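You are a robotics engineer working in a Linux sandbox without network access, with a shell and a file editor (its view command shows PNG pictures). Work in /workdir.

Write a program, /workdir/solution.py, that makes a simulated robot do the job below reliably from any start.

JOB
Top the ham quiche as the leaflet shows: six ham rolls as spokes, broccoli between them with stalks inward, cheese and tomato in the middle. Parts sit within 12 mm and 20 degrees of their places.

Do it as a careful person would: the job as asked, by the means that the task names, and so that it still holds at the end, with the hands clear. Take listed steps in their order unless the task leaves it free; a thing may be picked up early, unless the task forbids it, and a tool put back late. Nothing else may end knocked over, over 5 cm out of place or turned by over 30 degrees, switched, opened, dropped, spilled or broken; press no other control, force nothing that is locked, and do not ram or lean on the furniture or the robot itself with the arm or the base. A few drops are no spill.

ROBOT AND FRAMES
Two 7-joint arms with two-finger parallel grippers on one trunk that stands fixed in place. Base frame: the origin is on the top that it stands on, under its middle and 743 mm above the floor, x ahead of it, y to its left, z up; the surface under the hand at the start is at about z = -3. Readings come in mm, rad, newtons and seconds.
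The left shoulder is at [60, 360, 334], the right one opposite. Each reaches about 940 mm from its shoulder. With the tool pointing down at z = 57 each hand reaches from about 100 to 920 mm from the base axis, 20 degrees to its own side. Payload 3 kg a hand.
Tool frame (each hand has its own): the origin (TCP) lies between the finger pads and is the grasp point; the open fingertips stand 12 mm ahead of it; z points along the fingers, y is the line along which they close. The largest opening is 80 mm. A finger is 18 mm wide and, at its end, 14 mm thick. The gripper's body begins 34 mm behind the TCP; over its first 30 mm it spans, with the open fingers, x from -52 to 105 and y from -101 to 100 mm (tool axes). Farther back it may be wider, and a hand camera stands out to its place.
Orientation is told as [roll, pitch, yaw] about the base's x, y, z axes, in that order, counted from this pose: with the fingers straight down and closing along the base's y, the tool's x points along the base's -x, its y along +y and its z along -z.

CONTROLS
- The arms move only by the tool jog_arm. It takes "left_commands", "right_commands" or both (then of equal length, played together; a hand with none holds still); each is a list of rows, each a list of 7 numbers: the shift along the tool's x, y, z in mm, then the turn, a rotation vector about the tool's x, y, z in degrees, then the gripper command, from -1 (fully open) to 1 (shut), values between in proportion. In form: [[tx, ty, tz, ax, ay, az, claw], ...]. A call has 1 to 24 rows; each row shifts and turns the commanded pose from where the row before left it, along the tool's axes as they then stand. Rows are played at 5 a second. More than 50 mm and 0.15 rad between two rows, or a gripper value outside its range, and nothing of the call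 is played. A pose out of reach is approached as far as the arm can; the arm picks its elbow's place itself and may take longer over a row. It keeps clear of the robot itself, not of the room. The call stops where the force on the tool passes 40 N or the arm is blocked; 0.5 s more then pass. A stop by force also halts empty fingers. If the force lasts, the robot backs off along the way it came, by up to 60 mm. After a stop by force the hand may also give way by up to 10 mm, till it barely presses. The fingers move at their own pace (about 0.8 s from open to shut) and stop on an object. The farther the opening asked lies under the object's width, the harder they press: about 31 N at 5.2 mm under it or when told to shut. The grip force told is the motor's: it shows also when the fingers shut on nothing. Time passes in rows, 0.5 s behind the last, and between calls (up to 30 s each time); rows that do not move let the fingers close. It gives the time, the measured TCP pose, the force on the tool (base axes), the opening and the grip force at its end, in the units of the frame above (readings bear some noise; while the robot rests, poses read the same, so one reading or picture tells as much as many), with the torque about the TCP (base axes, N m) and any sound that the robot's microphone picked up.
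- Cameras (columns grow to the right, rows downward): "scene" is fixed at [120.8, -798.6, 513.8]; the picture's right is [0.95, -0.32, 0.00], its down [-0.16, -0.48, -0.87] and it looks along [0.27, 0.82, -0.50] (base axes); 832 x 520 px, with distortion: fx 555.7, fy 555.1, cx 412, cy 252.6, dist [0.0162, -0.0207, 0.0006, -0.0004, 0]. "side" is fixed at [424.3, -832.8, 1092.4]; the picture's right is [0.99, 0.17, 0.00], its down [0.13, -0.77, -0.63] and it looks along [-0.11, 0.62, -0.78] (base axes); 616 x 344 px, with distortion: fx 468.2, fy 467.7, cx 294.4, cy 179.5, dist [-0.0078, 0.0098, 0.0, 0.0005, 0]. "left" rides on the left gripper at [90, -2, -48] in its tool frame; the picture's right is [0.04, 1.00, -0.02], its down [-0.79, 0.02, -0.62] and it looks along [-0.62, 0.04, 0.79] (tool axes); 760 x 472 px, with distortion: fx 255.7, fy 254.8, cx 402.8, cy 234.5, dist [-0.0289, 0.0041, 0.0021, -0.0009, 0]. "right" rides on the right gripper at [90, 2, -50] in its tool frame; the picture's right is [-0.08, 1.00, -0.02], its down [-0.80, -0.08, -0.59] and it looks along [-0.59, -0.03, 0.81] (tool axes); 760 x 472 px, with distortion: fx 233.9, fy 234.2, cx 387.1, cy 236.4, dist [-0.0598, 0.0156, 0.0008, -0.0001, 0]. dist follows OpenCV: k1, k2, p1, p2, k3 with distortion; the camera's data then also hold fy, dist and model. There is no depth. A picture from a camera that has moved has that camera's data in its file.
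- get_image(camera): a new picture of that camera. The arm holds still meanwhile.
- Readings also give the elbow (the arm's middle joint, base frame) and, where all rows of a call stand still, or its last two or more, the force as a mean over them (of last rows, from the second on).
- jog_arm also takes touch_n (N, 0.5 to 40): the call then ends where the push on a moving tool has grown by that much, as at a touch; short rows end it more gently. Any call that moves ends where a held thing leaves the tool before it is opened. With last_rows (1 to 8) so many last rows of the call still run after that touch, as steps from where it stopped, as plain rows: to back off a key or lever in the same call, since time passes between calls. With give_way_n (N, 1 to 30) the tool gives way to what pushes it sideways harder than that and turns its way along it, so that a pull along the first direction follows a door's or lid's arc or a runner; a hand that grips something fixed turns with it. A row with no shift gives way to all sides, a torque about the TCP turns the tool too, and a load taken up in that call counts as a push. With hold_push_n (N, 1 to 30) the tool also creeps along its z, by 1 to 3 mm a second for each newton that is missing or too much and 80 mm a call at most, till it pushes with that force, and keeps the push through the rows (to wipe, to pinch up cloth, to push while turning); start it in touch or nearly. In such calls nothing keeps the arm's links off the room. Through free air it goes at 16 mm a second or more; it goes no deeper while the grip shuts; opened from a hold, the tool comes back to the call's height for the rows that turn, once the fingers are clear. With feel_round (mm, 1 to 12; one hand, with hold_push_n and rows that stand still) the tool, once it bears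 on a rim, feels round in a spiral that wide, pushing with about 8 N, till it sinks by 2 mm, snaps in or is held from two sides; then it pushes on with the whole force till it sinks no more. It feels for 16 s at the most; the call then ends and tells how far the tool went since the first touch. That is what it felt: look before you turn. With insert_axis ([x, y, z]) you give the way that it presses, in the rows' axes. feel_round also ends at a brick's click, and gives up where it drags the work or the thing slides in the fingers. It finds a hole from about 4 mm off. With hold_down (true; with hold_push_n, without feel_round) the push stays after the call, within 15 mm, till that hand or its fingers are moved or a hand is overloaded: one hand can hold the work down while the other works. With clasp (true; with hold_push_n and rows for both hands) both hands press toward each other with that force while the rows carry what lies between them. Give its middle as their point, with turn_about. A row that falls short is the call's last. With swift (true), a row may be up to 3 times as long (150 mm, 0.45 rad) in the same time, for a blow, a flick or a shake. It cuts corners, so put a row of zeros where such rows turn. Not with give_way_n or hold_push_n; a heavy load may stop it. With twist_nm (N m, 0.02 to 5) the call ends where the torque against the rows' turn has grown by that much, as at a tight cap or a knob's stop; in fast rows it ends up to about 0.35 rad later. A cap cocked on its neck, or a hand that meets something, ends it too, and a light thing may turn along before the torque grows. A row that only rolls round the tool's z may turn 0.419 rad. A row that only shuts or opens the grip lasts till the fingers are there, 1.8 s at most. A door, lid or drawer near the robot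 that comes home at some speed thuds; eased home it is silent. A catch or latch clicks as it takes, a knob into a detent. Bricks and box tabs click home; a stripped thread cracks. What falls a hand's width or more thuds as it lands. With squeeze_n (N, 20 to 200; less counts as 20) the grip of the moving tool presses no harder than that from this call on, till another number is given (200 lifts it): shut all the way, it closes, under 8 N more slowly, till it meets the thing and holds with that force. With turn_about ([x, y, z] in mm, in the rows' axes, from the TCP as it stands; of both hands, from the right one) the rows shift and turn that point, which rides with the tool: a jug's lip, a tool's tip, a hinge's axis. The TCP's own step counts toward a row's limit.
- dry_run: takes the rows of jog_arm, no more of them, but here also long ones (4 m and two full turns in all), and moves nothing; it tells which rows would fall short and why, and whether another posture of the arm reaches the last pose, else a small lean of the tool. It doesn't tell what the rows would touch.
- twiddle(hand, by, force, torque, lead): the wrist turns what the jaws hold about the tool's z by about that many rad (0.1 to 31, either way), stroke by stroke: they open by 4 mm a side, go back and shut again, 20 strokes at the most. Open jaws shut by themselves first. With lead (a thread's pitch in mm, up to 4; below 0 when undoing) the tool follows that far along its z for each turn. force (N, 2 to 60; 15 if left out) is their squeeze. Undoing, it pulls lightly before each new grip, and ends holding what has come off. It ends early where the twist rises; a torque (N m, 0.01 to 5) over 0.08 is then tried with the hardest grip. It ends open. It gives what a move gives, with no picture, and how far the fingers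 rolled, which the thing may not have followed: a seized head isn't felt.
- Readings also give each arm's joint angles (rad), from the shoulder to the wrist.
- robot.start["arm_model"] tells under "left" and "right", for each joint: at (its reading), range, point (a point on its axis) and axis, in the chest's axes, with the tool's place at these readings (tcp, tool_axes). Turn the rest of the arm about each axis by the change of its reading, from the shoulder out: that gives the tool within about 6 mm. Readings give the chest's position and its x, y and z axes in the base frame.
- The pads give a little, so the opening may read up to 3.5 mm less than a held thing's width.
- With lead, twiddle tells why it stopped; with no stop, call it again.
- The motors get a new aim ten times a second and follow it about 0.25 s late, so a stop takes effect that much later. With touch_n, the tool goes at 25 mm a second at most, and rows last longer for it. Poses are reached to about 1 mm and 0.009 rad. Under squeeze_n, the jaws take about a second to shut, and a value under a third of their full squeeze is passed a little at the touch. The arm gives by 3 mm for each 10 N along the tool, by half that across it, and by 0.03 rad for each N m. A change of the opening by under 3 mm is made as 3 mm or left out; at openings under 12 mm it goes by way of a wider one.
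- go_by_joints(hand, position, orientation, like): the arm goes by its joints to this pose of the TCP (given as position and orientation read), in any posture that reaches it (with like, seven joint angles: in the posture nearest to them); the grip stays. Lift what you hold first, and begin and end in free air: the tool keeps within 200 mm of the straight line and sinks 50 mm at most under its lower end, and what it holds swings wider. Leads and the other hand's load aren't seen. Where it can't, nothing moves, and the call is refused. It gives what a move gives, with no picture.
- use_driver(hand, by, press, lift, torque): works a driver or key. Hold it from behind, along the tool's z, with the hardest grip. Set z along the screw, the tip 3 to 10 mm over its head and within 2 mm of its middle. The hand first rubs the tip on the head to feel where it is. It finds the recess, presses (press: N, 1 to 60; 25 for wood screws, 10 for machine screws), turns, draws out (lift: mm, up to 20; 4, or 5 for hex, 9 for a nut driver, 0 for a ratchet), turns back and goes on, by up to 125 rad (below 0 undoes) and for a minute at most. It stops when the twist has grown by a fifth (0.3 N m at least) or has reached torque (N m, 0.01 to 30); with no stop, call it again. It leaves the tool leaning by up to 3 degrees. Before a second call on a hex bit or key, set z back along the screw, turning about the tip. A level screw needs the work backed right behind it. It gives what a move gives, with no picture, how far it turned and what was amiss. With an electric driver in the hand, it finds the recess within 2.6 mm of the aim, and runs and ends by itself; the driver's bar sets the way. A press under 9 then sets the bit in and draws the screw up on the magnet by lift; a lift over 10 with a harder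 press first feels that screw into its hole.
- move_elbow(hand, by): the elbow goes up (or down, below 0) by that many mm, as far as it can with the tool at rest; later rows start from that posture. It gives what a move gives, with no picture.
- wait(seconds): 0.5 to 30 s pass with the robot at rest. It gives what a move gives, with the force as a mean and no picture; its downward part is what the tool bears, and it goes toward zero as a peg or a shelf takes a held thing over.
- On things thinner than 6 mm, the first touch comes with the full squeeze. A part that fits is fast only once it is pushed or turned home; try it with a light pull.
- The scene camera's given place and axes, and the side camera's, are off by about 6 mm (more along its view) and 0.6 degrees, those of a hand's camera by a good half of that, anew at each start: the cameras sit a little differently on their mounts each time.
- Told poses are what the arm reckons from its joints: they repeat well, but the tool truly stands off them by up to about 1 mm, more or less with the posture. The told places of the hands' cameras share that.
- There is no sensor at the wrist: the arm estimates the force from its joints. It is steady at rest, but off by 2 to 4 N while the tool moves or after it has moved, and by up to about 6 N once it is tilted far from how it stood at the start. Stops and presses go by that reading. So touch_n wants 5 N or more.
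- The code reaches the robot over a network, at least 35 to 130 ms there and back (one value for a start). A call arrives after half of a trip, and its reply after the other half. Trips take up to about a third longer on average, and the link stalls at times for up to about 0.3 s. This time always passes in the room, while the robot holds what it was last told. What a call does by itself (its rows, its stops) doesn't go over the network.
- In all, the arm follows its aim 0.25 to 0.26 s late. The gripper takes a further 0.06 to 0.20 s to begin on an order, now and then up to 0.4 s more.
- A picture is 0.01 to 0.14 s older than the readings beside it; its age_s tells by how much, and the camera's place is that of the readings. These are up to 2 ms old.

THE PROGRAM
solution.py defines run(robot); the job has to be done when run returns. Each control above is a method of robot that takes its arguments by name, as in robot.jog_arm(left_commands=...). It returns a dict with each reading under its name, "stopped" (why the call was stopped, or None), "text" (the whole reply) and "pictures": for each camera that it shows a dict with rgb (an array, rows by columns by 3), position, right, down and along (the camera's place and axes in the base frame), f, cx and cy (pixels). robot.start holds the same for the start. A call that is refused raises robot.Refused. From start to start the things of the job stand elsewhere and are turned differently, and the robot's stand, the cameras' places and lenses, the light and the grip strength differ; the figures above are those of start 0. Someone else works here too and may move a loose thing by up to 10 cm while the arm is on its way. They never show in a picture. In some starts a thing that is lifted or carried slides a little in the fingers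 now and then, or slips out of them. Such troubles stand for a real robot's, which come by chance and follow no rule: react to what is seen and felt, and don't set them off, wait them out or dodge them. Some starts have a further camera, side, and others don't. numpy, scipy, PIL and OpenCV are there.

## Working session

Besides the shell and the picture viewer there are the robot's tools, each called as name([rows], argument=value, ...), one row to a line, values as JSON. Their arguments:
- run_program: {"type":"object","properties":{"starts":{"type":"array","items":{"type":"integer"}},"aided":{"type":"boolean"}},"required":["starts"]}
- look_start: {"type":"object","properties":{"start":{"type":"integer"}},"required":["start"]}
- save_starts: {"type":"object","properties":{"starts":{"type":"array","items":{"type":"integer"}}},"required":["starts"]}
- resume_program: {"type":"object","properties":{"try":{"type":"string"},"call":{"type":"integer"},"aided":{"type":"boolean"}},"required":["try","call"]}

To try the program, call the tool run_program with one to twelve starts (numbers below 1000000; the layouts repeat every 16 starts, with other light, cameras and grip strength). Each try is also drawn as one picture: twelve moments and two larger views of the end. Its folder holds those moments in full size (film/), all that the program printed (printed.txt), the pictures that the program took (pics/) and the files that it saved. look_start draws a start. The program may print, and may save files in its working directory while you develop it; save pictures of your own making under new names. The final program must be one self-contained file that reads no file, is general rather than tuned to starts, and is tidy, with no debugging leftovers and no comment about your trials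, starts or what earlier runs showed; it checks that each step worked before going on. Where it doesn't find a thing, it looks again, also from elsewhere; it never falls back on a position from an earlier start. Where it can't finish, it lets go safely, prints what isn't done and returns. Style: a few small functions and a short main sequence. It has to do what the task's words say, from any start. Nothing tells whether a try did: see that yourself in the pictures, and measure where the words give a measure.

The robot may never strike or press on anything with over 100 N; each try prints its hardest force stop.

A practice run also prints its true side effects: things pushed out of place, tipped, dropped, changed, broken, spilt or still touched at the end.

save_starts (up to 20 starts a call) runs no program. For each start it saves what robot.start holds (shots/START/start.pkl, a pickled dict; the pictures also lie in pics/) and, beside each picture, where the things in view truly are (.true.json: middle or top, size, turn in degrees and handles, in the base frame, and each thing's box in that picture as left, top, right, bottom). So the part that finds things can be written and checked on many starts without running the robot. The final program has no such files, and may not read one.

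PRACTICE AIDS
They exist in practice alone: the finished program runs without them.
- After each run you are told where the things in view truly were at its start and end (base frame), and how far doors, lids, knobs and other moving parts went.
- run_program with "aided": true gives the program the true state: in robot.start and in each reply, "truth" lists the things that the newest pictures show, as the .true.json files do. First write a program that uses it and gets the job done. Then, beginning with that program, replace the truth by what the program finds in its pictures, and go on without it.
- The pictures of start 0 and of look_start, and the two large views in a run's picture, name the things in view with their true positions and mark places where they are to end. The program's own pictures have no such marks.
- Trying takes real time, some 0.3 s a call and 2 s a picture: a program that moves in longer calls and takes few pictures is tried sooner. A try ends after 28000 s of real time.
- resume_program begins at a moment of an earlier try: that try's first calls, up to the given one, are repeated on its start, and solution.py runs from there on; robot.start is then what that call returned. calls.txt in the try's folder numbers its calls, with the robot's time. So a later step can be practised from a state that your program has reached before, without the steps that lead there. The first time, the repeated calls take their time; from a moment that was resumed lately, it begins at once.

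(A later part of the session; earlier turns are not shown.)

```bash
cd /workdir && ls && cat core.py
```

```text
a.png
above.png
b.png
c1.py
c2.py
c3.py
core.py
devtail.py
e1.pkl
e1.py
e2.py
e3.py
e4.py
e5.py
ed.py
lib0.py
lib1.py
lib2.py
m0.png
m1.png
m2.png
m3.png
mont.py
pics
prep.py
runs
see.py
shots
solution.py
start0
t1.py
t2.py
"""Tops the ham quiche in the leaflet's order: cheese, florets, ham rolls, tomato.

Lengths are mm and angles degrees, in the base frame. A hand's pose is
[x, y, z, yaw, pitch], where pitch leans the hand about its closing line.
"""
from collections import namedtuple
from dataclasses import dataclass, replace
from itertools import combinations, product

import cv2
import numpy as np
from numpy.linalg import norm
from scipy import ndimage
from scipy.optimize import least_squares
from scipy.spatial import cKDTree
from scipy.spatial.transform import Rotation


class Trouble(Exception):
    """A step did not go as planned."""


# ---------------------------------------------------------------- geometry

def wrap(angle, period=360):
    return (angle + period / 2) % period - period / 2


def turned(points, yaw):
    cos, sin = np.cos(np.radians(yaw)), np.sin(np.radians(yaw))
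    return np.asarray(points, float) @ [[cos, sin, 0], [-sin, cos, 0], [0, 0, 1]]


def apart(a, b):
    """Distance as seen from above."""
    return norm(np.asarray(a)[..., :2] - np.asarray(b)[..., :2], axis=-1)


def bearing(start, goal):
    return np.degrees(np.arctan2(goal[1] - start[1], goal[0] - start[0]))


def grid(middle, count, step):
    """A level square of points, count steps to each side of middle."""
    x, y = np.mgrid[-count:count + 1, -count:count + 1] * step
    return np.dstack([x, y, 0 * x]) + np.asarray(middle, float)


def axes(pose):
    return Rotation.from_euler("yz", [pose[4], pose[3]], degrees=True).as_matrix() * [-1, 1, -1]


def standing(*rings):
    """A body round the z axis, from (radius, z)."""
    a = np.linspace(0, 2 * np.pi, 64, endpoint=False)
    return np.array([np.c_[r * np.cos(a), r * np.sin(a), z + 0 * a] for r, z in rings])


def lying(*rings):
    """A body round the x axis, from (x, half width, half height)."""
    a = np.linspace(0, 2 * np.pi, 24, endpoint=False)
    return np.array([np.c_[x + 0 * a, w * np.cos(a), h * np.sin(a)] for x, w, h in rings])


# ---------------------------------------------------------------- the things

# Pinched `along` from the part's middle, the hand turned by `turn` from the part's axis.
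Grip = namedtuple("Grip", "along turn width cost")


@dataclass(eq=False)
class Kind:
    name: str
    shape: np.ndarray       # rings of points round its middle
    level: float            # height of its middle over what it lies on
    hue: tuple = (-200, 200)
    saturation: tuple = (-1, 2)
    brightness: tuple = (-1, 2)
    least: float = .53      # the score that a match needs
    period: int = 1         # the turn after which it looks the same
    grips: list = ()
    count: int = 1
    radius: float = 0       # of its places on the quiche
    azimuth: float = 0      # of the first of them


@dataclass(eq=False)
class Thing:
    kind: Kind
    at: np.ndarray
    yaw: float = 0
    score: float = 0

    def surface(self):
        rings = self.kind.shape
        return self.at + turned(np.linspace(rings[:-1], rings[1:], 30 // len(rings)), self.yaw).reshape(-1, 3)

    def near(self, other, distance, angle):
        return apart(self.at, other.at) < distance and abs(wrap(self.yaw - other.yaw, self.kind.period)) < angle


def round_grips(width):
    return [Grip(along, turn, width, abs(along) / 3) for along in (0, -5, 5) for turn in range(0, 180, 15)]


CHEESE = Kind("cheese round", standing((21, -5.5), (21, 5.5)), 6.5,
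              saturation=(-1, .3), brightness=(.35, 2), least=.57, grips=round_grips(42.2))
TOMATO = Kind("tomato half", standing((15, -8.5), (14.5, -3), (11, 3.5), (4, 8.5)), 8.5,
              hue=(-11, 21), saturation=(.62, 2), grips=round_grips(28))
FLORET = Kind("broccoli floret", lying((-19.5, 4.5, 4.5), (-7, 4.5, 4.5), (0, 8, 6), (4, 12.5, 8), (9, 13.7, 8.5),
                                       (15, 11, 7), (19.5, 4, 3)) - [0, 0, 1.5], 8.5,
              hue=(52, 118), saturation=(.3, 2), brightness=(-1, .9), period=360, count=6, radius=59.5,
              grips=[Grip(5, 0, 26.7, 0), Grip(11, 0, 26.7, 1), Grip(-12, 0, 9.2, 2),
                     Grip(8.5, 30, 25.5, 2.5), Grip(8.5, -30, 25.5, 2.5), Grip(0, 90, 38.5, 3)])
HAM = Kind("ham roll", lying((-26, 8.7, 8), (26, 8.7, 8)), 8,
           hue=(-37, 27), saturation=(.03, .65), least=.63, period=180, count=6, radius=54, azimuth=30,
           grips=[Grip(along, 0, 18.5, abs(abs(along) - 7) / 3) for along in (7, -7, 0, 14, -14)])
QUICHE = Kind("quiche", standing((84.5, 0), (84.5, 0)), 22.5, hue=(-55, 15), saturation=(.15, 2))
PLATE = Kind("plate", standing((135.5, 0), (135.5, 0)), 24, hue=(162, 212), saturation=(.35, 2), least=.38)
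BOARD = Kind("board", np.array([[(130, 95, z), (-130, 95, z), (-130, -95, z), (130, -95, z)] for z in (-5, 5)]), 5,
             hue=(93, 177), saturation=(.1, 2), least=.42, period=180)
ORDER = CHEESE, FLORET, HAM, TOMATO

FILLING = 26.5                                                      # its height over the table
PROFILES = {QUICHE: ([86, 88, 95, 98, 118], [FILLING, 28.5, 43.5, 47, 47]),  # radii, heights
            PLATE: ([95, 101, 112, 136], [4, 10, 25, 25])}
FINGER_ROOM = 5.5   # florets go this much farther out, to let the fingers in with the ham
SQUEEZE = 3.2       # the jaws are asked to close this far under a part's width


# ---------------------------------------------------------------- seeing

CLEAR_ROWS = 300    # the fingers show in the rows below


def slopes(image):
    return cv2.Sobel(image, cv2.CV_32F, 1, 0, scale=1 / 8) + 1j * cv2.Sobel(image, cv2.CV_32F, 0, 1, scale=1 / 8)


def features(rgb, kind):
    """For each pixel the direction of its edge (as a doubled angle) and how well its colour suits kind."""
    rgb = cv2.GaussianBlur(rgb.astype(np.float32), (0, 0), .8)
    slope = slopes(np.log(rgb + 15))
    edge = (slope ** 2).sum(2) / ((abs(slope) ** 2).sum(2) + .004)
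    hue, saturation, brightness = cv2.split(cv2.cvtColor(rgb / 255, cv2.COLOR_RGB2HSV))
    margins = [(np.ptp(kind.hue) / 2 - abs(wrap(hue - np.mean(kind.hue)))) / 100,
               saturation - kind.saturation[0], kind.saturation[1] - saturation,
               brightness - kind.brightness[0], kind.brightness[1] - brightness]
    return np.dstack([edge.real, edge.imag, np.clip(.5 + 10 * np.min(margins, 0), 0, 1)]).astype(np.float32)


def template(kind, yaw, slant, count, step):
    """Weights for features() that score 1 on a perfect outline of kind, seen at a slant."""
    rings = turned(kind.shape, yaw)
    rings = (rings[..., :2] - rings[..., 2:] * slant)[..., ::-1] / step + count
    rings = np.int32(np.round((3 * rings + 1) * 16))
    inside = np.zeros((6 * count + 3,) * 2, np.float32)
    for pair in zip(rings, rings[1:]):
        cv2.fillConvexPoly(inside, cv2.convexHull(np.vstack(pair)), 1, shift=4)
    inside = cv2.resize(inside, (2 * count + 1,) * 2, interpolation=cv2.INTER_AREA)
    outside = cv2.dilate(inside, np.ones((7, 7))) - inside
    edge = slopes(cv2.GaussianBlur(inside, (0, 0), .6)) ** 2
    edge /= abs(edge).sum()
    colour = inside / inside.sum() - .6 * outside / outside.sum()
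    return np.dstack([edge.real, edge.imag, colour]).astype(np.float32) / 2


class View:
    """A picture of a hand camera, whose told place and axes are put right by `mount`."""

    def __init__(self, picture, mount):
        self.rgb, self.dist = picture["rgb"], np.array(picture["dist"], float)
        self.lens = np.array([[picture["f"], 0, picture["cx"]], [0, picture["fy"], picture["cy"]], [0, 0, 1]])
        told = np.array([picture["right"], picture["down"], picture["along"]]).T
        self.eye = picture["position"] + told @ mount[:3]
        self.axes = told @ Rotation.from_rotvec(mount[3:], degrees=True).as_matrix()

    def pixels(self, points):
        ray = (points - self.eye) @ self.axes
        flat = ray[..., :2] / np.maximum(ray[..., 2:], 1)
        r2 = np.minimum((flat ** 2).sum(-1, keepdims=True), 5)
        (k1, k2), skew = self.dist[:2], self.dist[[3, 2]]
        flat = flat * (1 + k1 * r2 + k2 * r2 ** 2 + 2 * flat @ skew[:, None]) + r2 * skew
        return np.float32(flat * self.lens.diagonal()[:2] + self.lens[:2, 2])

    def slant(self, point):
        return (self.eye - point)[:2] / (self.eye - point)[2]

    def sees(self, point):
        column, row = self.pixels(point)
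        return 25 < column < self.rgb.shape[1] - 25 and 15 < row < CLEAR_ROWS and norm(self.slant(point)) < 1.2

    def features(self, points, kind):
        return features(cv2.remap(self.rgb, self.pixels(points), None, cv2.INTER_LINEAR), kind)

    def matches(self, kind, middle, reach, step, least=-1):
        """What looks like kind within reach of middle and level with it, the best first."""
        size = int((norm(kind.shape, axis=2).max() + 6) / step) + 4
        points = grid(middle, reach // step + size, step)
        seen, points = self.features(points, kind), points[size:-size, size:-size]
        yaws = np.arange(0, kind.period, 4 if kind is BOARD else 6 * step)
        scores = np.array([cv2.matchTemplate(seen, template(kind, yaw, self.slant(middle), size, step), cv2.TM_CCORR)
                           for yaw in yaws])
        best, found = scores.max(0), []
        for i, j in np.argwhere((best == ndimage.maximum_filter(best, 30 // step)) & (best > least)):
            rows, columns = slice(max(i - 3, 0), i + 4), slice(max(j - 3, 0), j + 4)
            yaw = yaws[scores[:, i, j].argmax()]
            turns = wrap(yaws - yaw, kind.period)
            weights = np.exp((scores[:, rows, columns] - best[i, j]) / .03) * (abs(turns) < 20)[:, None, None]
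            weights = weights / weights.sum(dtype=float)
            found.append(Thing(kind, np.tensordot(weights.sum(0), points[rows, columns]),
                               yaw + weights.sum((1, 2)) @ turns, best[i, j]))
        return sorted(found, key=lambda thing: -thing.score)

    def refit(self, thing):
        return self.matches(thing.kind, thing.at, 18, 1)[0]


def distinct(things):
    """Of things that share a spot, the best."""
    kept = []
    for thing in sorted(things, key=lambda thing: -thing.score):
        if all(apart(thing.at, other.at) > 16 for other in kept):
            kept.append(thing)
    return kept


def triangulate(views, guess):
    """The guess, fitted in the views most nearly above it. It scores 0 unless two of them agree."""
    views = sorted((view for view in views if view.sees(guess.at)), key=lambda view: norm(view.slant(guess.at)))
    fits = sorted(((view, view.refit(guess)) for view in views[:4]), key=lambda pair: -pair[1].score)
    fits = [(view, fit) for view, fit in fits[:3] if fit.score > .85 * guess.kind.least]
    if len(fits) < 2:
        return replace(guess, score=0)
    lines = np.vstack([np.c_[np.eye(2), -view.slant(fit.at)] for view, fit in fits] + [[0, 0, .05]])
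    shifts = np.concatenate([(fit.at - guess.at)[:2] for _, fit in fits] + [[0]])
    shift = np.linalg.lstsq(lines, shifts, rcond=None)[0]
    agreed = abs(lines @ shift - shifts).max() < 4 and abs(shift[2]) < 15
    best, second = fits[0][1], fits[1][1]
    return replace(best, at=guess.at + shift, score=agreed * (best.score + second.score) / 2)


def shared_spots(pictures):
    """Rows of: the numbers of two pictures and, in each camera's axes, the ray to a spot that both show."""
    sift, found, rows = cv2.SIFT_create(2000, contrastThreshold=.015), [], []
    for view in (View(picture, np.zeros(6)) for picture in pictures):
        spots, looks = sift.detectAndCompute(view.rgb[:CLEAR_ROWS], None)
        flat = cv2.undistortPoints(cv2.KeyPoint_convert(spots) - .25, view.lens, view.dist)[:, 0]
        found.append((np.c_[flat, np.ones(len(flat))], looks))
    for (i, (rays_i, looks_i)), (j, (rays_j, looks_j)) in combinations(enumerate(found), 2):
        rows += [(i, j, *rays_i[a.queryIdx], *rays_j[a.trainIdx])
                 for a, b in cv2.BFMatcher().knnMatch(looks_i, looks_j, k=2) if a.distance < .7 * b.distance]
    return np.array(rows)


def calibrate(pictures):
    """The camera mount that makes the rays to shared spots meet, and the points where they do."""
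    def meet(mount):
        views = [View(picture, mount) for picture in pictures]
        eyes, turns = np.array([view.eye for view in views]), np.array([view.axes for view in views])
        i, j = spots[:, :2].astype(int).T
        a, b = np.einsum("nij,nj->ni", turns[i], spots[:, 2:5]), np.einsum("nij,nj->ni", turns[j], spots[:, 5:])
        across, way = np.cross(a, b), eyes[j] - eyes[i]
        points = eyes[i] + a * ((np.cross(way, b) * across).sum(1) / (across ** 2).sum(1))[:, None]
        depth = norm(points - eyes[i], axis=1) + norm(points - eyes[j], axis=1)
        return (way * across).sum(1) / norm(across, axis=1) * 500 / depth, points

    spots = shared_spots(pictures)
    miss, points = meet(np.zeros(6))
    spots = spots[(abs(miss) < 15) & (points[:, 2] > -60) & (points[:, 2] < 280)]
    mount = least_squares(lambda mount: np.r_[meet(mount)[0], mount / [3, 3, 3, .3, .3, .3]],
                          np.zeros(6), loss="soft_l1", f_scale=.3).x
    miss, points = meet(mount)
    return mount, points[abs(miss) < 1]


# ---------------------------------------------------------------- the arms

FEET = {"left": (60, 360), "right": (60, -360)}
# The hand as boxes in tool axes, each reaching back from its z.
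FINGER = (9.5, 14.5, 12.5), (11, 21, -8), (11, 28, -17)                # half width, thickness, z
BODY = ((-22, 22, 101, -34), (-33, 33, 104, -50), (-52, 0, 18, -45),   # x from, x to, half of y, z
        (0, 108, 22, -34), (-60, 60, 60, -110))


def room(pose, opening, points):
    """How far the nearest of the points is from the hand."""
    x, y, z = ((points - pose[:3]) @ axes(pose)).T
    out = abs(y) - opening / 2
    boxes = [(abs(x) - half, -out, out - thick, z - end) for half, thick, end in FINGER]
    boxes += [(low - x, x - high, abs(y) - half, z - end) for low, high, half, end in BODY]
    return np.max(boxes, axis=1).min(initial=30)


class Arm:
    def __init__(self, robot, name):
        self.robot, self.name, self.reply = robot, name, robot.start
        self.foot, self.side = FEET[name], np.sign(FEET[name][1])
        self.ready = np.array([350, 330 * self.side, 390, 0, 5.])
        self.parked = np.array([230, 650 * self.side, 400, 60 * self.side, 0.])
        self.opening, self.mount = 80, np.zeros(6)
        self.adopt_reading()

    def read(self, what):
        return np.array(self.reply[f"{self.name}_{what}"])

    def adopt_reading(self):
        roll, pitch, yaw = self.read("orientation")
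        self.pose = self.unwound([*self.read("position"), np.degrees(yaw), np.degrees(pitch)])
        self.axes = Rotation.from_euler("xyz", [roll, pitch, yaw]).as_matrix() * [-1, 1, -1]
< truncated lines 345-503 >
...till to be put."""
        aims = self.places(kind, FINGER_ROOM if kind is FLORET else 0)
        return [aim for aim, place in zip(aims, self.places(kind))
                if not any(self.sits(part, place) for part in self.laid)]

    def spare(self, kind):
        """The parts of kind that lie badly on the quiche, or else those off it, the hardest to reach first."""
        astray = [part for part in self.laid
                  if part.kind is kind and not any(self.sits(part, place) for place in self.places(kind))]
        loose = [part for part in self.loose if part.kind is kind][:len(self.open_places(kind))]
        return astray or sorted(loose, key=lambda part: apart(part.at, list(FEET.values())).min())

    def resting_spots(self, part):
        """Free, flat spots on the plate or the board, where a part can be put down to be taken anew."""
        points = np.vstack([grid(dish.at, 3, 35).reshape(-1, 3) for dish in self.dishes.values()])
        spots = []
        for point in points:
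            floor = self.ground(grid(point, 1, 28)) - self.table
            if (np.ptp(floor) == 0 and 0 < floor.max() < 15 and apart(point, part.at) > 40
                    and all(apart(point, other.at) > 55 for other in self.loose if other is not part)):
                at = np.array([*point[:2], self.table + floor.max() + part.kind.level])
                spots += [Thing(part.kind, at, yaw) for yaw in range(0, part.kind.period, 30)]
        return spots

    def above(self, pose):
        return np.array([*pose[:2], max(pose[2], self.table + 90), *pose[3:]])

    def route(self, arm, start, goal):
        """A way to above goal: the hand turns upright in a lane between the robot and the leaflet."""
        start, goal = arm.unwound(self.above(start)), arm.unwound(self.above(goal))
        lane = np.linspace(start, goal, 6) * [1, 1, 1, 1, 0]
        round_foot = arm.foot[0] + np.sqrt(np.maximum(305 ** 2 - (lane[:, 1] - arm.foot[1]) ** 2, 0))
        lane[:, 0] = np.maximum(round_foot, np.clip(self.middle[0], 275, 350))
        return [start, *lane, goal]

    def allows(self, arm, pose):
        """Whether the pose may be in reach and keeps off the leaflet and what stands behind it."""
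        wrist = pose[:3] - 300 * axes(pose)[:, 2]
        return (arm.may_reach(pose) and wrist[0] < max(self.middle[0] + 200, pose[0] + 1)
                and room(pose, 80, self.tall[apart(self.tall, pose) < 300]) > 15)


# ---------------------------------------------------------------- choosing a hold

Hold = namedtuple("Hold", "grip flip pitch lift")
Move = namedtuple("Move", "arm part hold pick_room place place_room")


def hand_pose(hold, part):
    """Where the hand is when it has this hold on the part."""
    yaw, lean = part.yaw + hold.grip.turn + hold.flip, np.radians(hold.pitch)
    shift_way = part.yaw + (hold.grip.turn if part.kind.period == 1 else 0)
    height = hold.lift - part.kind.level + 12.6 * np.cos(lean) + 9 * abs(np.sin(lean))
    at = part.at + turned([hold.grip.along, 0, 0], shift_way) + turned([6 * np.sin(lean), 0, height], yaw)
    return np.array([*at, yaw, hold.pitch])


def room_for(hold, part, obstacles):
    tips = part.at[2] - part.kind.level + hold.lift
    return room(hand_pose(hold, part), hold.grip.width, obstacles[obstacles[:, 2] > tips - 1])


def holds(scene, arm, part):
    """The holds for which there is room, each with that room, the surest first."""
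    obstacles, found = scene.obstacles(part.at, part), []
    for grip, flip, pitch in product(part.kind.grips, (0, 180), (0, 10, 20, -15, 30, 40, 48)):
        for lift in 2.5, 5:
            hold = Hold(grip, flip, pitch, lift)
            pose = hand_pose(hold, part)
            if scene.allows(arm, pose) and (free := room_for(hold, part, obstacles)) > 3.5:
                step = np.ptp(scene.ground(pose[:3] + np.outer([-.5, .5], grip.width * axes(pose)[:, 1])))
                cost = grip.cost + abs(pitch) / 15 + lift / 2 + step / 2 + 20 / free + abs(arm.twist(pose)) / 200
                found.append((cost, hold, free))
    return [(hold, free) for _, hold, free in sorted(found)]


def set_downs(scene, arm, hold, targets):
    """The hand's poses that put the held part on one of the targets, each with its room, the best first."""
    found = []
    for target, obstacles in targets:
        for turn in range(0, 360, max(target.kind.period, 30)):
            goal = replace(target, at=target.at + [0, 0, 1], yaw=target.yaw + turn)
            pose = hand_pose(hold, goal)
            if scene.allows(arm, pose) and (free := room_for(hold, goal, obstacles)) > -3:
                found.append((20 / (free + 5) + abs(arm.twist(pose)) / 200, pose, free))
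    return [(pose, free) for _, pose, free in sorted(found, key=lambda entry: entry[0])]


def plan(scene, arm, part, targets):
    """A Move of the part to one of the targets that this arm can make, or None."""
    targets, out_of_reach = [(target, scene.obstacles(target.at, part)) for target in targets], set()
    for hold, pick_room in holds(scene, arm, part):
        pick, posture = hand_pose(hold, part), (hold.grip.turn, hold.flip, hold.pitch)
        way = [*scene.route(arm, arm.pose, pick), pick]
        if posture not in out_of_reach and arm.reaches(way):
            for place, place_room in set_downs(scene, arm, hold, targets)[:4]:
                if arm.reaches([*way, *scene.route(arm, pick, place), place]):
                    return Move(arm, part, hold, pick_room, place, place_room)
        out_of_reach.add(posture)
    return None


# ---------------------------------------------------------------- the job

# x, y toward the arm's own side, pitch
SURVEY = ((340, 280, 8), (340, 480, 8), (230, 560, 28), (260, 450, 30),
          (260, 240, 30), (250, 120, 34), (270, -30, 28), (340, 70, 8))


class Cook:
    def __init__(self, robot):
        self.arms = [Arm(robot, name) for name in FEET]
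        self.arm = None     # the one at work; the other is parked
        self.scene = Scene()
        self.plate_goals = None

    def travel(self, goal):
        self.arm.move(*self.scene.route(self.arm, self.arm.pose, goal))

    def use(self, arm):
        """Parks the arm at work and brings out this one."""
        if arm is self.arm:
            return
        if self.arm:
            self.travel(self.arm.ready)
            self.arm.move(self.arm.parked)
        self.arm = arm
        if arm:
            arm.move(arm.ready)

    def nearest_arms(self, point):
        return sorted(self.arms, key=lambda arm: apart(point, arm.foot) - 150 * (arm is self.arm))

    def facing_quiche(self, distance, yaw, pitch):
        """The pose in which the hand's camera has the quiche in the clear part of its picture."""
        pose = np.array([*self.scene.middle, yaw, pitch])
        pose[:3] -= axes(pose) @ [90 - .47 * distance, 0, .88 * distance - 49]
        return pose

    def survey_pictures(self):
        self.arm.opening = 80
        return self.arm.tour([x, y * self.arm.side, 320, 0, pitch] for x, y, pitch in SURVEY)

    def set_up(self):
        """Calibrates both hands' cameras and finds the table's height, the dishes, the parts and the leaflet."""
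        scene, heights, views = self.scene, [], {}
        for arm in self.arms:
            arm.move([*arm.pose[:2], 400, 0, 0])
        for arm in self.arms:
            arm.move(arm.ready, arm.parked)
        for arm in self.arms:
            self.use(arm)
            pictures = self.survey_pictures()
            scene.find_dishes([View(picture, arm.mount) for picture in pictures], arm.side)
            if QUICHE not in scene.dishes:
                raise Trouble("no quiche in sight")
            ahead = [[330, scene.middle[1] + y * arm.side, 330, 0, -25] for y in (-120, -20, 80)]
            about = [self.facing_quiche(distance, -yaw * arm.side, pitch)
                     for distance, yaw, pitch in ((230, -50, 0), (200, 100, 0), (260, 170, 5), (210, 0, 27))]
            arm.mount, points = calibrate(pictures + arm.tour(ahead + about))
            heights.append(np.median(points[apart(points, scene.middle) < 70, 2]) + 1 - FILLING)
            scene.tall = np.vstack([scene.tall, points[(points[:, 2] > 60) & (points[:, 0] > 150)]])
            views[arm] = [View(picture, arm.mount) for picture in pictures]
        scene.table = np.mean(heights)
        scene.tall = scene.tall[cKDTree(scene.tall).query_ball_point(scene.tall, 25, return_length=True) > 4]
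        for arm in self.arms:
            scene.find_dishes(views[arm], arm.side)
            scene.find_loose(views[arm], arm.side)
        self.inspect()

    def survey(self, arm):
        self.use(arm)
        self.travel(arm.ready)
        views = [View(picture, arm.mount) for picture in self.survey_pictures()]
        self.scene.find_dishes(views, arm.side)
        self.scene.find_loose(views, arm.side)
        self.inspect()

    def inspect(self):
        self.travel(self.facing_quiche(210, 0, 27))
        self.arm.set_jaws(80)
        self.scene.find_laid(self.arm.look())

    def let_go(self, gap):
        if self.arm.holds():
            self.arm.set_jaws(self.arm.read("grip_width") + 1 + gap)
        self.arm.move(self.scene.above(self.arm.pose), step=12)

    def pick(self, move):
        """Looks at the part from close by and takes hold of it."""
        arm, width = self.arm, move.hold.grip.width
        arm.opening = width + np.clip(move.pick_room, 5, 14)
        self.travel(hand_pose(move.hold, move.part))
        part = arm.look().refit(move.part)
        if part.score < .8 * part.kind.least or not part.near(move.part, 7, 15):
            raise Trouble(f"the {part.kind.name} is not where it was")
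        arm.lower(hand_pose(move.hold, part), slack=2.5)
        for opening in width - SQUEEZE, width - 2 * SQUEEZE:
            arm.set_jaws(opening)
            if arm.holds():
                return
        raise Trouble(f"the fingers missed the {part.kind.name}")

    def put(self, move):
        """Carries the held part over and lowers it; if that fails, takes it back."""
        arm, scene, origin = self.arm, self.scene, self.arm.pose
        try:
            arm.move(scene.above(origin), step=15)
            self.travel(move.place)
            if apart(move.place, scene.middle) < 100:
                if apart(arm.look().matches(QUICHE, scene.middle, 60, 2)[0].at, scene.middle) > 12:
                    raise Trouble("the quiche is not where it was")
            if not arm.holds():
                raise Trouble(f"the {move.part.kind.name} slipped out")
            arm.lower(move.place, slack=9)
        except Trouble:
            if arm.holds():
                self.travel(origin)
                arm.lower(origin, slack=30)
            raise

    def transfer(self, move):
        try:
            self.pick(move)
            self.scene.loose = [part for part in self.scene.loose if part is not move.part]
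            self.put(move)
        finally:
            self.let_go(np.clip(move.place_room, 3, 10))

    def find_move(self, parts, targets_for):
        for part in parts:
            for arm in self.nearest_arms(part.at):
                if not self.scene.covered(part) and holds(self.scene, arm, part):
                    self.use(arm)
                    if move := plan(self.scene, arm, part, targets_for(part)):
                        return move
        return None

    def slide_plate(self, florets):
        """Pushes the plate a little way from inside, to lay bare what is under its rim."""
        scene, plate = self.scene, self.scene.dishes[PLATE]
        if self.plate_goals is None:
            self.plate_goals = [plate.at + turned([43, 0, 0], yaw) for yaw in range(0, 360, 15)]
        hiding = florets[0].at if florets else scene.middle
        for goal in sorted(self.plate_goals, key=lambda goal: -apart(goal, hiding)):
            rim = Thing(PLATE, goal).surface()
            others = [dish for dish in scene.dishes.values() if dish is not plate]
            if scene.ground(rim, others).max() > scene.table or (apart(scene.tall, goal) < 190).any():
                continue
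            way = bearing(plate.at, goal)
            for arm, pitch, flip in product(self.nearest_arms(plate.at), (0, 15), (0, 180)):
                start, end = ([*(at + turned([out, 0, 0], way))[:2], scene.table + 27, way + flip, pitch]
                              for at, out in ((plate.at, 65), (goal, 89)))
                start, end = np.array(start), np.array(end)
                if not (scene.allows(arm, start) and scene.allows(arm, end)):
                    continue
                self.use(arm)
                if arm.reaches([*scene.route(arm, arm.pose, start), start, end]):
                    self.plate_goals = [other for other in self.plate_goals if apart(other, goal) > 50]
                    arm.opening = 40
                    self.travel(start)
                    arm.lower(start, slack=0)
                    arm.move(end, step=4, touch_n=9)
                    arm.move(end + .1 * (start - end))
                    return True
        return False

    def step(self, kind):
        """One step toward filling the places of kind. False if none is left to try."""
        scene, parts = self.scene, self.scene.spare(kind)
        if move := self.find_move(parts, lambda part: scene.open_places(kind)):
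            self.transfer(move)
            self.inspect()
        elif move := self.find_move(parts, scene.resting_spots):
            self.transfer(move)
            self.survey(self.nearest_arms(move.place)[0])
        elif kind is FLORET and PLATE in scene.dishes and self.slide_plate(parts):
            self.survey(self.nearest_arms(scene.dishes[PLATE].at)[0])
        else:
            return False
        return True

    def complete(self, kind):
        """Fills the places of kind. After trouble, or with nothing left to try, it looks everything over anew."""
        stale, stuck = False, 0
        for _ in range(2 * kind.count + 6):
            try:
                if stale:
                    for arm in sorted(self.arms, key=lambda arm: arm is not self.arm):
                        self.survey(arm)
                if not self.scene.open_places(kind):
                    return True
                stale = not self.step(kind)
                stuck = stuck + 1 if stale else 0
                if stuck > 1:
                    break
            except Trouble as trouble:
                print(f"{kind.name}: {trouble}; looking again")
                stale = True
        return not self.scene.open_places(kind)


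def run(robot):
    cook = Cook(robot)
    try:
        cook.set_up()
        for kind in ORDER + ORDER:
            if not cook.complete(kind):
                raise Trouble(f"a {kind.name} could not be put in its place")
        print("The quiche is topped.")
    except (Trouble, robot.Refused) as trouble:
        print(f"Not done: {trouble}")
    cook.use(None)
```

```bash
cd /workdir && cat devtail.py && cat ed.py && ls runs/017_start3
```

```text
# ======== development logging only ========
import pickle as _pk, time as _time, traceback as _tb
_log=open('log.txt','w'); _D=[]; _S={'truth':None,'clock':0,'tag':''}
def P(*a): print('%5.0f'%_S['clock'],*a,file=_log,flush=True)
def print_(*a): P('PRINT',*a)
def _r(x,n=1): return np.round(np.array(x,float),n).tolist()
def _t(p): return '%s%s%.0f(%.2f)'%(p.kind.name[0],_r(p.at),p.yaw,p.score)
def _wrap(c,n,before=None,after=None):
    f=getattr(c,n)
    def g(*a,**k):
        if before: before(*a,**k)
        try: r=f(*a,**k)
        except Trouble as e:
            if not hasattr(e,'seen'): e.seen=1; P('TROUBLE in',n,str(e)[:110])
            raise
        if after: after(r,*a,**k)
        return r
    setattr(c,n,g)
class _Robot:
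    def __init__(s,r): s.r=r; s.start=r.start; s.Refused=r.Refused; s.dry=0; s.n=0
    def __getattr__(s,n):
        def call(**k):
            r=getattr(s.r,n)(**k); s.n+=1; _S['clock']=r.get('clock',_S['clock']) or _S['clock']; _S['n']=s.n
            if n=='dry_run': s.dry+=1; _S['dry']=r['text']
            if n=='get_image':
                _S['truth']=r.get('truth'); p=dict(r['pictures'][k['camera']]); p['rgb']=cv2.imencode('.jpg',p['rgb'],[cv2.IMWRITE_JPEG_QUALITY,97,cv2.IMWRITE_JPEG_SAMPLING_FACTOR,cv2.IMWRITE_JPEG_SAMPLING_FACTOR_444])[1]
                _D.append(dict(arm=k['camera'],tag=_S['tag'],pic=p,truth=_S['truth'],clock=_S['clock']))
            if n=='jog_arm' and 'sound' in r['text'].lower(): P('SOUND',[l for l in r['text'].split('\n') if 'sound' in l.lower()])
            return r
        return call
def _tag(t): return lambda *a,**k:_S.update(tag=t)
def _laid(r,sc,v):
    o=[]
    for p in sc.laid:
        q=min(sc.places(p.kind),key=lambda q:apart(q.at,p.at)); e=turned(p.at-q.at,-q.yaw)
        o.append('%s%.0f:%.1f,%.1f,%.0f(%.2f)'%(p.kind.name[0],q.yaw,e[0],e[1],wrap(p.yaw-q.yaw,p.kind.period),p.score))
    P('laid',_r(sc.middle[:2]),*o)
_wrap(Cook,'survey_pictures',_tag('survey'),lambda *a:_S.update(tag='calib')); _wrap(Cook,'inspect',_tag('inspect')); _wrap(Cook,'put',_tag('put'))
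_wrap(Cook,'pick',lambda c,m:(_S.update(tag='pick'),P('MOVE call',_S['n'],m.arm.name,_t(m.part),tuple(m.hold.grip)[:3],m.hold[1:],'room %.1f'%m.pick_room,'->',_r(m.place,0),'room %.1f'%m.place_room)),
      lambda r,c,m:P('  grip',c.arm.opening,c.arm.read('grip_width'),c.arm.read('grip_force')))
_wrap(Scene,'find_laid',None,_laid)
_wrap(Scene,'find_loose',None,lambda r,sc,v,side:P('loose',side,*[_t(p) for p in list(sc.dishes.values())+sc.loose if p.at[1]*side>0]))
_wrap(Arm,'lower',None,lambda r,a,pose,**k:P('  low',_r(pose),'err',_r(a.read('position')-pose[:3]),'F',_r(a.read('wrist_force')),'w',a.read('grip_width'),a.read('grip_force')))
_wrap(Arm,'jog'); _wrap(Cook,'slide_plate',lambda *a:P('SLIDE call',_S['n']),lambda r,*a:P('slid',r))
_wrap(Cook,'set_up',None,lambda r,c:P('set up call',_S['n'],'table %.1f'%c.scene.table,'tall',len(c.scene.tall),[_r(a.mount) for a in c.arms]))
_plan=plan
def plan(scene,arm,part,targets):
    d=arm.robot.dry; t=_time.process_time(); m=_plan(scene,arm,part,targets)
    if not m or arm.robot.dry-d>4: P('plan',arm.name,_t(part),len(targets),'targets',bool(m),arm.robot.dry-d,'dry runs %.0fs'%(_time.process_time()-t),'' if m else _S['dry'][:160])
    return m
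_run=run; _init=Cook.__init__
def _keep(c,r): _init(c,r); _S['cook']=c
Cook.__init__=_keep
def run(robot):
    t=_time.time()
    try: _run(_Robot(robot))
    except Exception: P(_tb.format_exc()); raise
    finally:
        c=_S['cook']; P('END real %.0fs cpu %.0fs'%(_time.time()-t,_time.process_time()))
        _pk.dump(dict(D=_D,mount={a.name:a.mount for a in c.arms},table=c.scene.table,tall=c.scene.tall),open('dev.pkl','wb'))
def sub(*pairs,f='core.py'):
    s=open(f).read()
    for a,b in zip(pairs[::2],pairs[1::2]):
        assert s.count(a)==1,(s.count(a),a)
        s=s.replace(a,b)
    open(f,'w').write(s)
def between(a,b,new,f='core.py'):
    s=open(f).read(); assert s.count(a)==1,(s.count(a),a); i=s.index(a); j=s.index(b,i+1) if b else len(s)
    open(f,'w').write(s[:i]+new+s[j:])
calls.txt
dev.pkl
film
film.png
log.txt
pics
printed.txt
solution.py
```

```bash
cd /workdir && sed -n 290,470p core.py
```

```text
    boxes = [(abs(x) - half, -out, out - thick, z - end) for half, thick, end in FINGER]
    boxes += [(low - x, x - high, abs(y) - half, z - end) for low, high, half, end in BODY]
    return np.max(boxes, axis=1).min(initial=30)


class Arm:
    def __init__(self, robot, name):
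        self.robot, self.name, self.reply = robot, name, robot.start
        self.foot, self.side = FEET[name], np.sign(FEET[name][1])
        self.ready = np.array([350, 330 * self.side, 390, 0, 5.])
        self.parked = np.array([230, 650 * self.side, 400, 60 * self.side, 0.])
        self.opening, self.mount = 80, np.zeros(6)
        self.adopt_reading()

    def read(self, what):
        return np.array(self.reply[f"{self.name}_{what}"])

    def adopt_reading(self):
        roll, pitch, yaw = self.read("orientation")
        self.pose = self.unwound([*self.read("position"), np.degrees(yaw), np.degrees(pitch)])
        self.axes = Rotation.from_euler("xyz", [roll, pitch, yaw]).as_matrix() * [-1, 1, -1]

    def twist(self, pose):
        """How far the wrist is turned from the middle of its range."""
        return wrap(pose[3] - bearing(self.foot, pose) + 45 * self.side)

    def unwound(self, pose):
        return np.array([*pose[:3], bearing(self.foot, pose) - 45 * self.side + self.twist(pose), pose[4]])

    def may_reach(self, pose):
        wrist = pose[:3] - 210 * axes(pose)[:, 2]
        return 292 < norm(wrist - [*self.foot, 334]) < 815 and abs(self.twist(pose)) < 160

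    def rows(self, poses):
        rows, place, frame = [], self.pose[:3], self.axes
        for pose in poses:
            turn = Rotation.from_matrix(frame.T @ axes(pose)).as_rotvec(degrees=True)
            rows.append(np.r_[(pose[:3] - place) @ frame, turn, 1 - self.opening / 40].tolist())
            place, frame = pose[:3], axes(pose)
        return {f"{self.name}_commands": rows}

    def reaches(self, way):
        return "every row is in reach" in self.robot.dry_run(**self.rows(way))["text"]

    def jog(self, poses, **options):
        self.reply = self.robot.jog_arm(**self.rows(poses), **options)
        self.pose, self.axes = poses[-1], axes(poses[-1])
        if self.reply["stopped"] or norm(self.read("position") - self.pose[:3]) > 12:
            self.adopt_reading()
            raise Trouble(self.reply["stopped"] or f"the {self.name} arm fell short")

    def move(self, *way, step=45, **options):
        poses = [self.pose]
        for goal in map(self.unwound, way):
            change = goal - poses[-1]
            count = int(np.ceil(max(norm(change[:3]) / step, norm(change[3:]) / 7.5)))
            poses += list(np.linspace(poses[-1], goal, count + 1)[1:])
        poses = poses[1:] + poses[-1:] * 2
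        for first in range(0, len(poses), 24):
            self.jog(poses[first:first + 24], **options)

    def lower(self, pose, slack):
        """Goes down to pose, or to a light touch at most slack above it."""
        self.move([*pose[:2], self.pose[2], *pose[3:]], pose + [0, 0, 28, 0, 0])
        try:
            self.move(pose, step=2, touch_n=5)
        except Trouble:
            if self.pose[2] > pose[2] + slack:
                raise

    def set_jaws(self, opening):
        self.opening = float(np.clip(opening, 0, 80))
        self.jog([self.pose])

    def holds(self):
        return self.read("grip_width") > self.opening + .6 and self.read("grip_force") > 2

    def picture(self):
        return self.robot.get_image(camera=self.name)["pictures"][self.name]

    def look(self):
        return View(self.picture(), self.mount)

    def tour(self, poses):
        """Pictures from those of the poses that are in reach."""
        pictures = []
        for pose in map(self.unwound, poses):
            if self.reaches(np.linspace(self.pose, pose, 8)):
                self.move(pose)
                pictures.append(self.picture())
        return pictures


# ---------------------------------------------------------------- what lies where

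class Scene:
    def __init__(self):
        self.table = 0.
        self.dishes = {}                # the quiche, the plate and the board
        self.loose = []                 # parts off the quiche
        self.laid = []                  # parts on it
        self.tall = np.zeros((0, 3))    # points on the leaflet and other tall things
        self.phase = 0.                 # how the pattern is turned

    @property
    def middle(self):
        return self.dishes[QUICHE].at

    def ground(self, points, dishes=None):
        """Height of the table, the dishes and the robot's feet at these points."""
        heights = [140. * (apart(points, foot) < 55) for foot in (*FEET.values(), (-10, 0))]
        for dish in dishes or self.dishes.values():
            if dish.kind is BOARD:
                heights.append(10. * (abs(turned(points - dish.at, -dish.yaw))[..., :2] < [130, 95]).all(-1))
            else:
                heights.append(np.interp(apart(points, dish.at), *PROFILES[dish.kind], right=0))
        return self.table + np.max(heights, 0)

    def obstacles(self, middle, part):
        """Points of everything round middle but the part."""
        points = np.vstack([grid(middle, 25, 2).reshape(-1, 3), grid(middle, 25, 8).reshape(-1, 3)])
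        points[:, 2] = self.ground(points)
        walls = [points - [0, 0, depth] for depth in (0, 10, 20, 35, 60, 90, 120)]
        points = np.vstack(walls + [other.surface() for other in self.loose + self.laid if other is not part])
        return points[points[:, 2] > self.table]

    def covered(self, part):
        """Whether it lies under the rim of a dish."""
        return self.ground(part.surface()).max() > part.at[2] + 14

    def find_dishes(self, views, side):
        for kind in QUICHE, PLATE, BOARD:
            found = [(dish, view) for view in views
                     for dish in view.matches(kind, [300, view.eye[1], self.table + kind.level], 240, 4, kind.least)
                     if view.sees(dish.at)]
            if found:
                dish, view = max(found, key=lambda pair: pair[0].score - .2 * norm(pair[1].slant(pair[0].at)))
                dish, known = view.matches(kind, dish.at, 12, 2)[0], self.dishes.get(kind)
                if not known or dish.score > known.score - (.15 if dish.at[1] * side > 0 else -.15):
                    self.dishes[kind] = dish

    def find_loose(self, views, side):
        """Finds the parts that lie on one side of the table."""
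        found = []
        for kind in ORDER:
            guesses = distinct(guess for view in views
                               for guess in view.matches(kind, [*view.eye[:2], self.table + 13], 300, 2, .4)
                               if apart(guess.at, self.middle) > 110 and guess.at[1] * side > -30)
            found += [triangulate(views, guess) for guess in guesses[:kind.count + 10]]
        found = [part for part in found if part.score > part.kind.least and not self.is_print(part)]
        for part in found:
            floor = self.ground(part.surface())
            part.at[2] = np.clip(part.at[2] - part.kind.level, floor.min(), floor.max()) + part.kind.level
        self.loose = distinct(found + [part for part in self.loose if part.at[1] * side < 0])

    def is_print(self, part):
        """The plate's printed fruit can pass for anything but a floret."""
        return part.kind is not FLORET and PLATE in self.dishes and apart(part.at, self.dishes[PLATE].at) < 135

    def find_laid(self, view):
        quiche = view.matches(QUICHE, self.middle, 40, 2)[0]
        if apart(quiche.at, self.middle) > 30:
            raise Trouble("the quiche is not where it was")
        self.dishes[QUICHE], self.laid = quiche, []
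        for kind in ORDER:
            guesses = view.matches(kind, [*self.middle[:2], self.places(kind)[0].at[2]], 100, 1, .3)
            self.laid += distinct(part for part in map(view.refit, guesses[:kind.count + 2])
                                  if part.score > .42 and apart(part.at, self.middle) < 105)[:kind.count]

    def places(self, kind, farther=0):
        height = self.table + FILLING + kind.level + (2 * CHEESE.level if kind is TOMATO else 0)
        yaws = self.phase + kind.azimuth + 60 * np.arange(kind.count)
        return [Thing(kind, turned([kind.radius + farther, 0, 0], yaw) + [*self.middle[:2], height], yaw)
                for yaw in yaws]

    def sits(self, part, place):
        return part.kind is place.kind and part.near(place, 9.5 if part.kind.radius else 6, 15)

    def open_places(self, kind):
        """Where parts of kind are still to be put."""
        aims = self.places(kind, FINGER_ROOM if kind is FLORET else 0)
```

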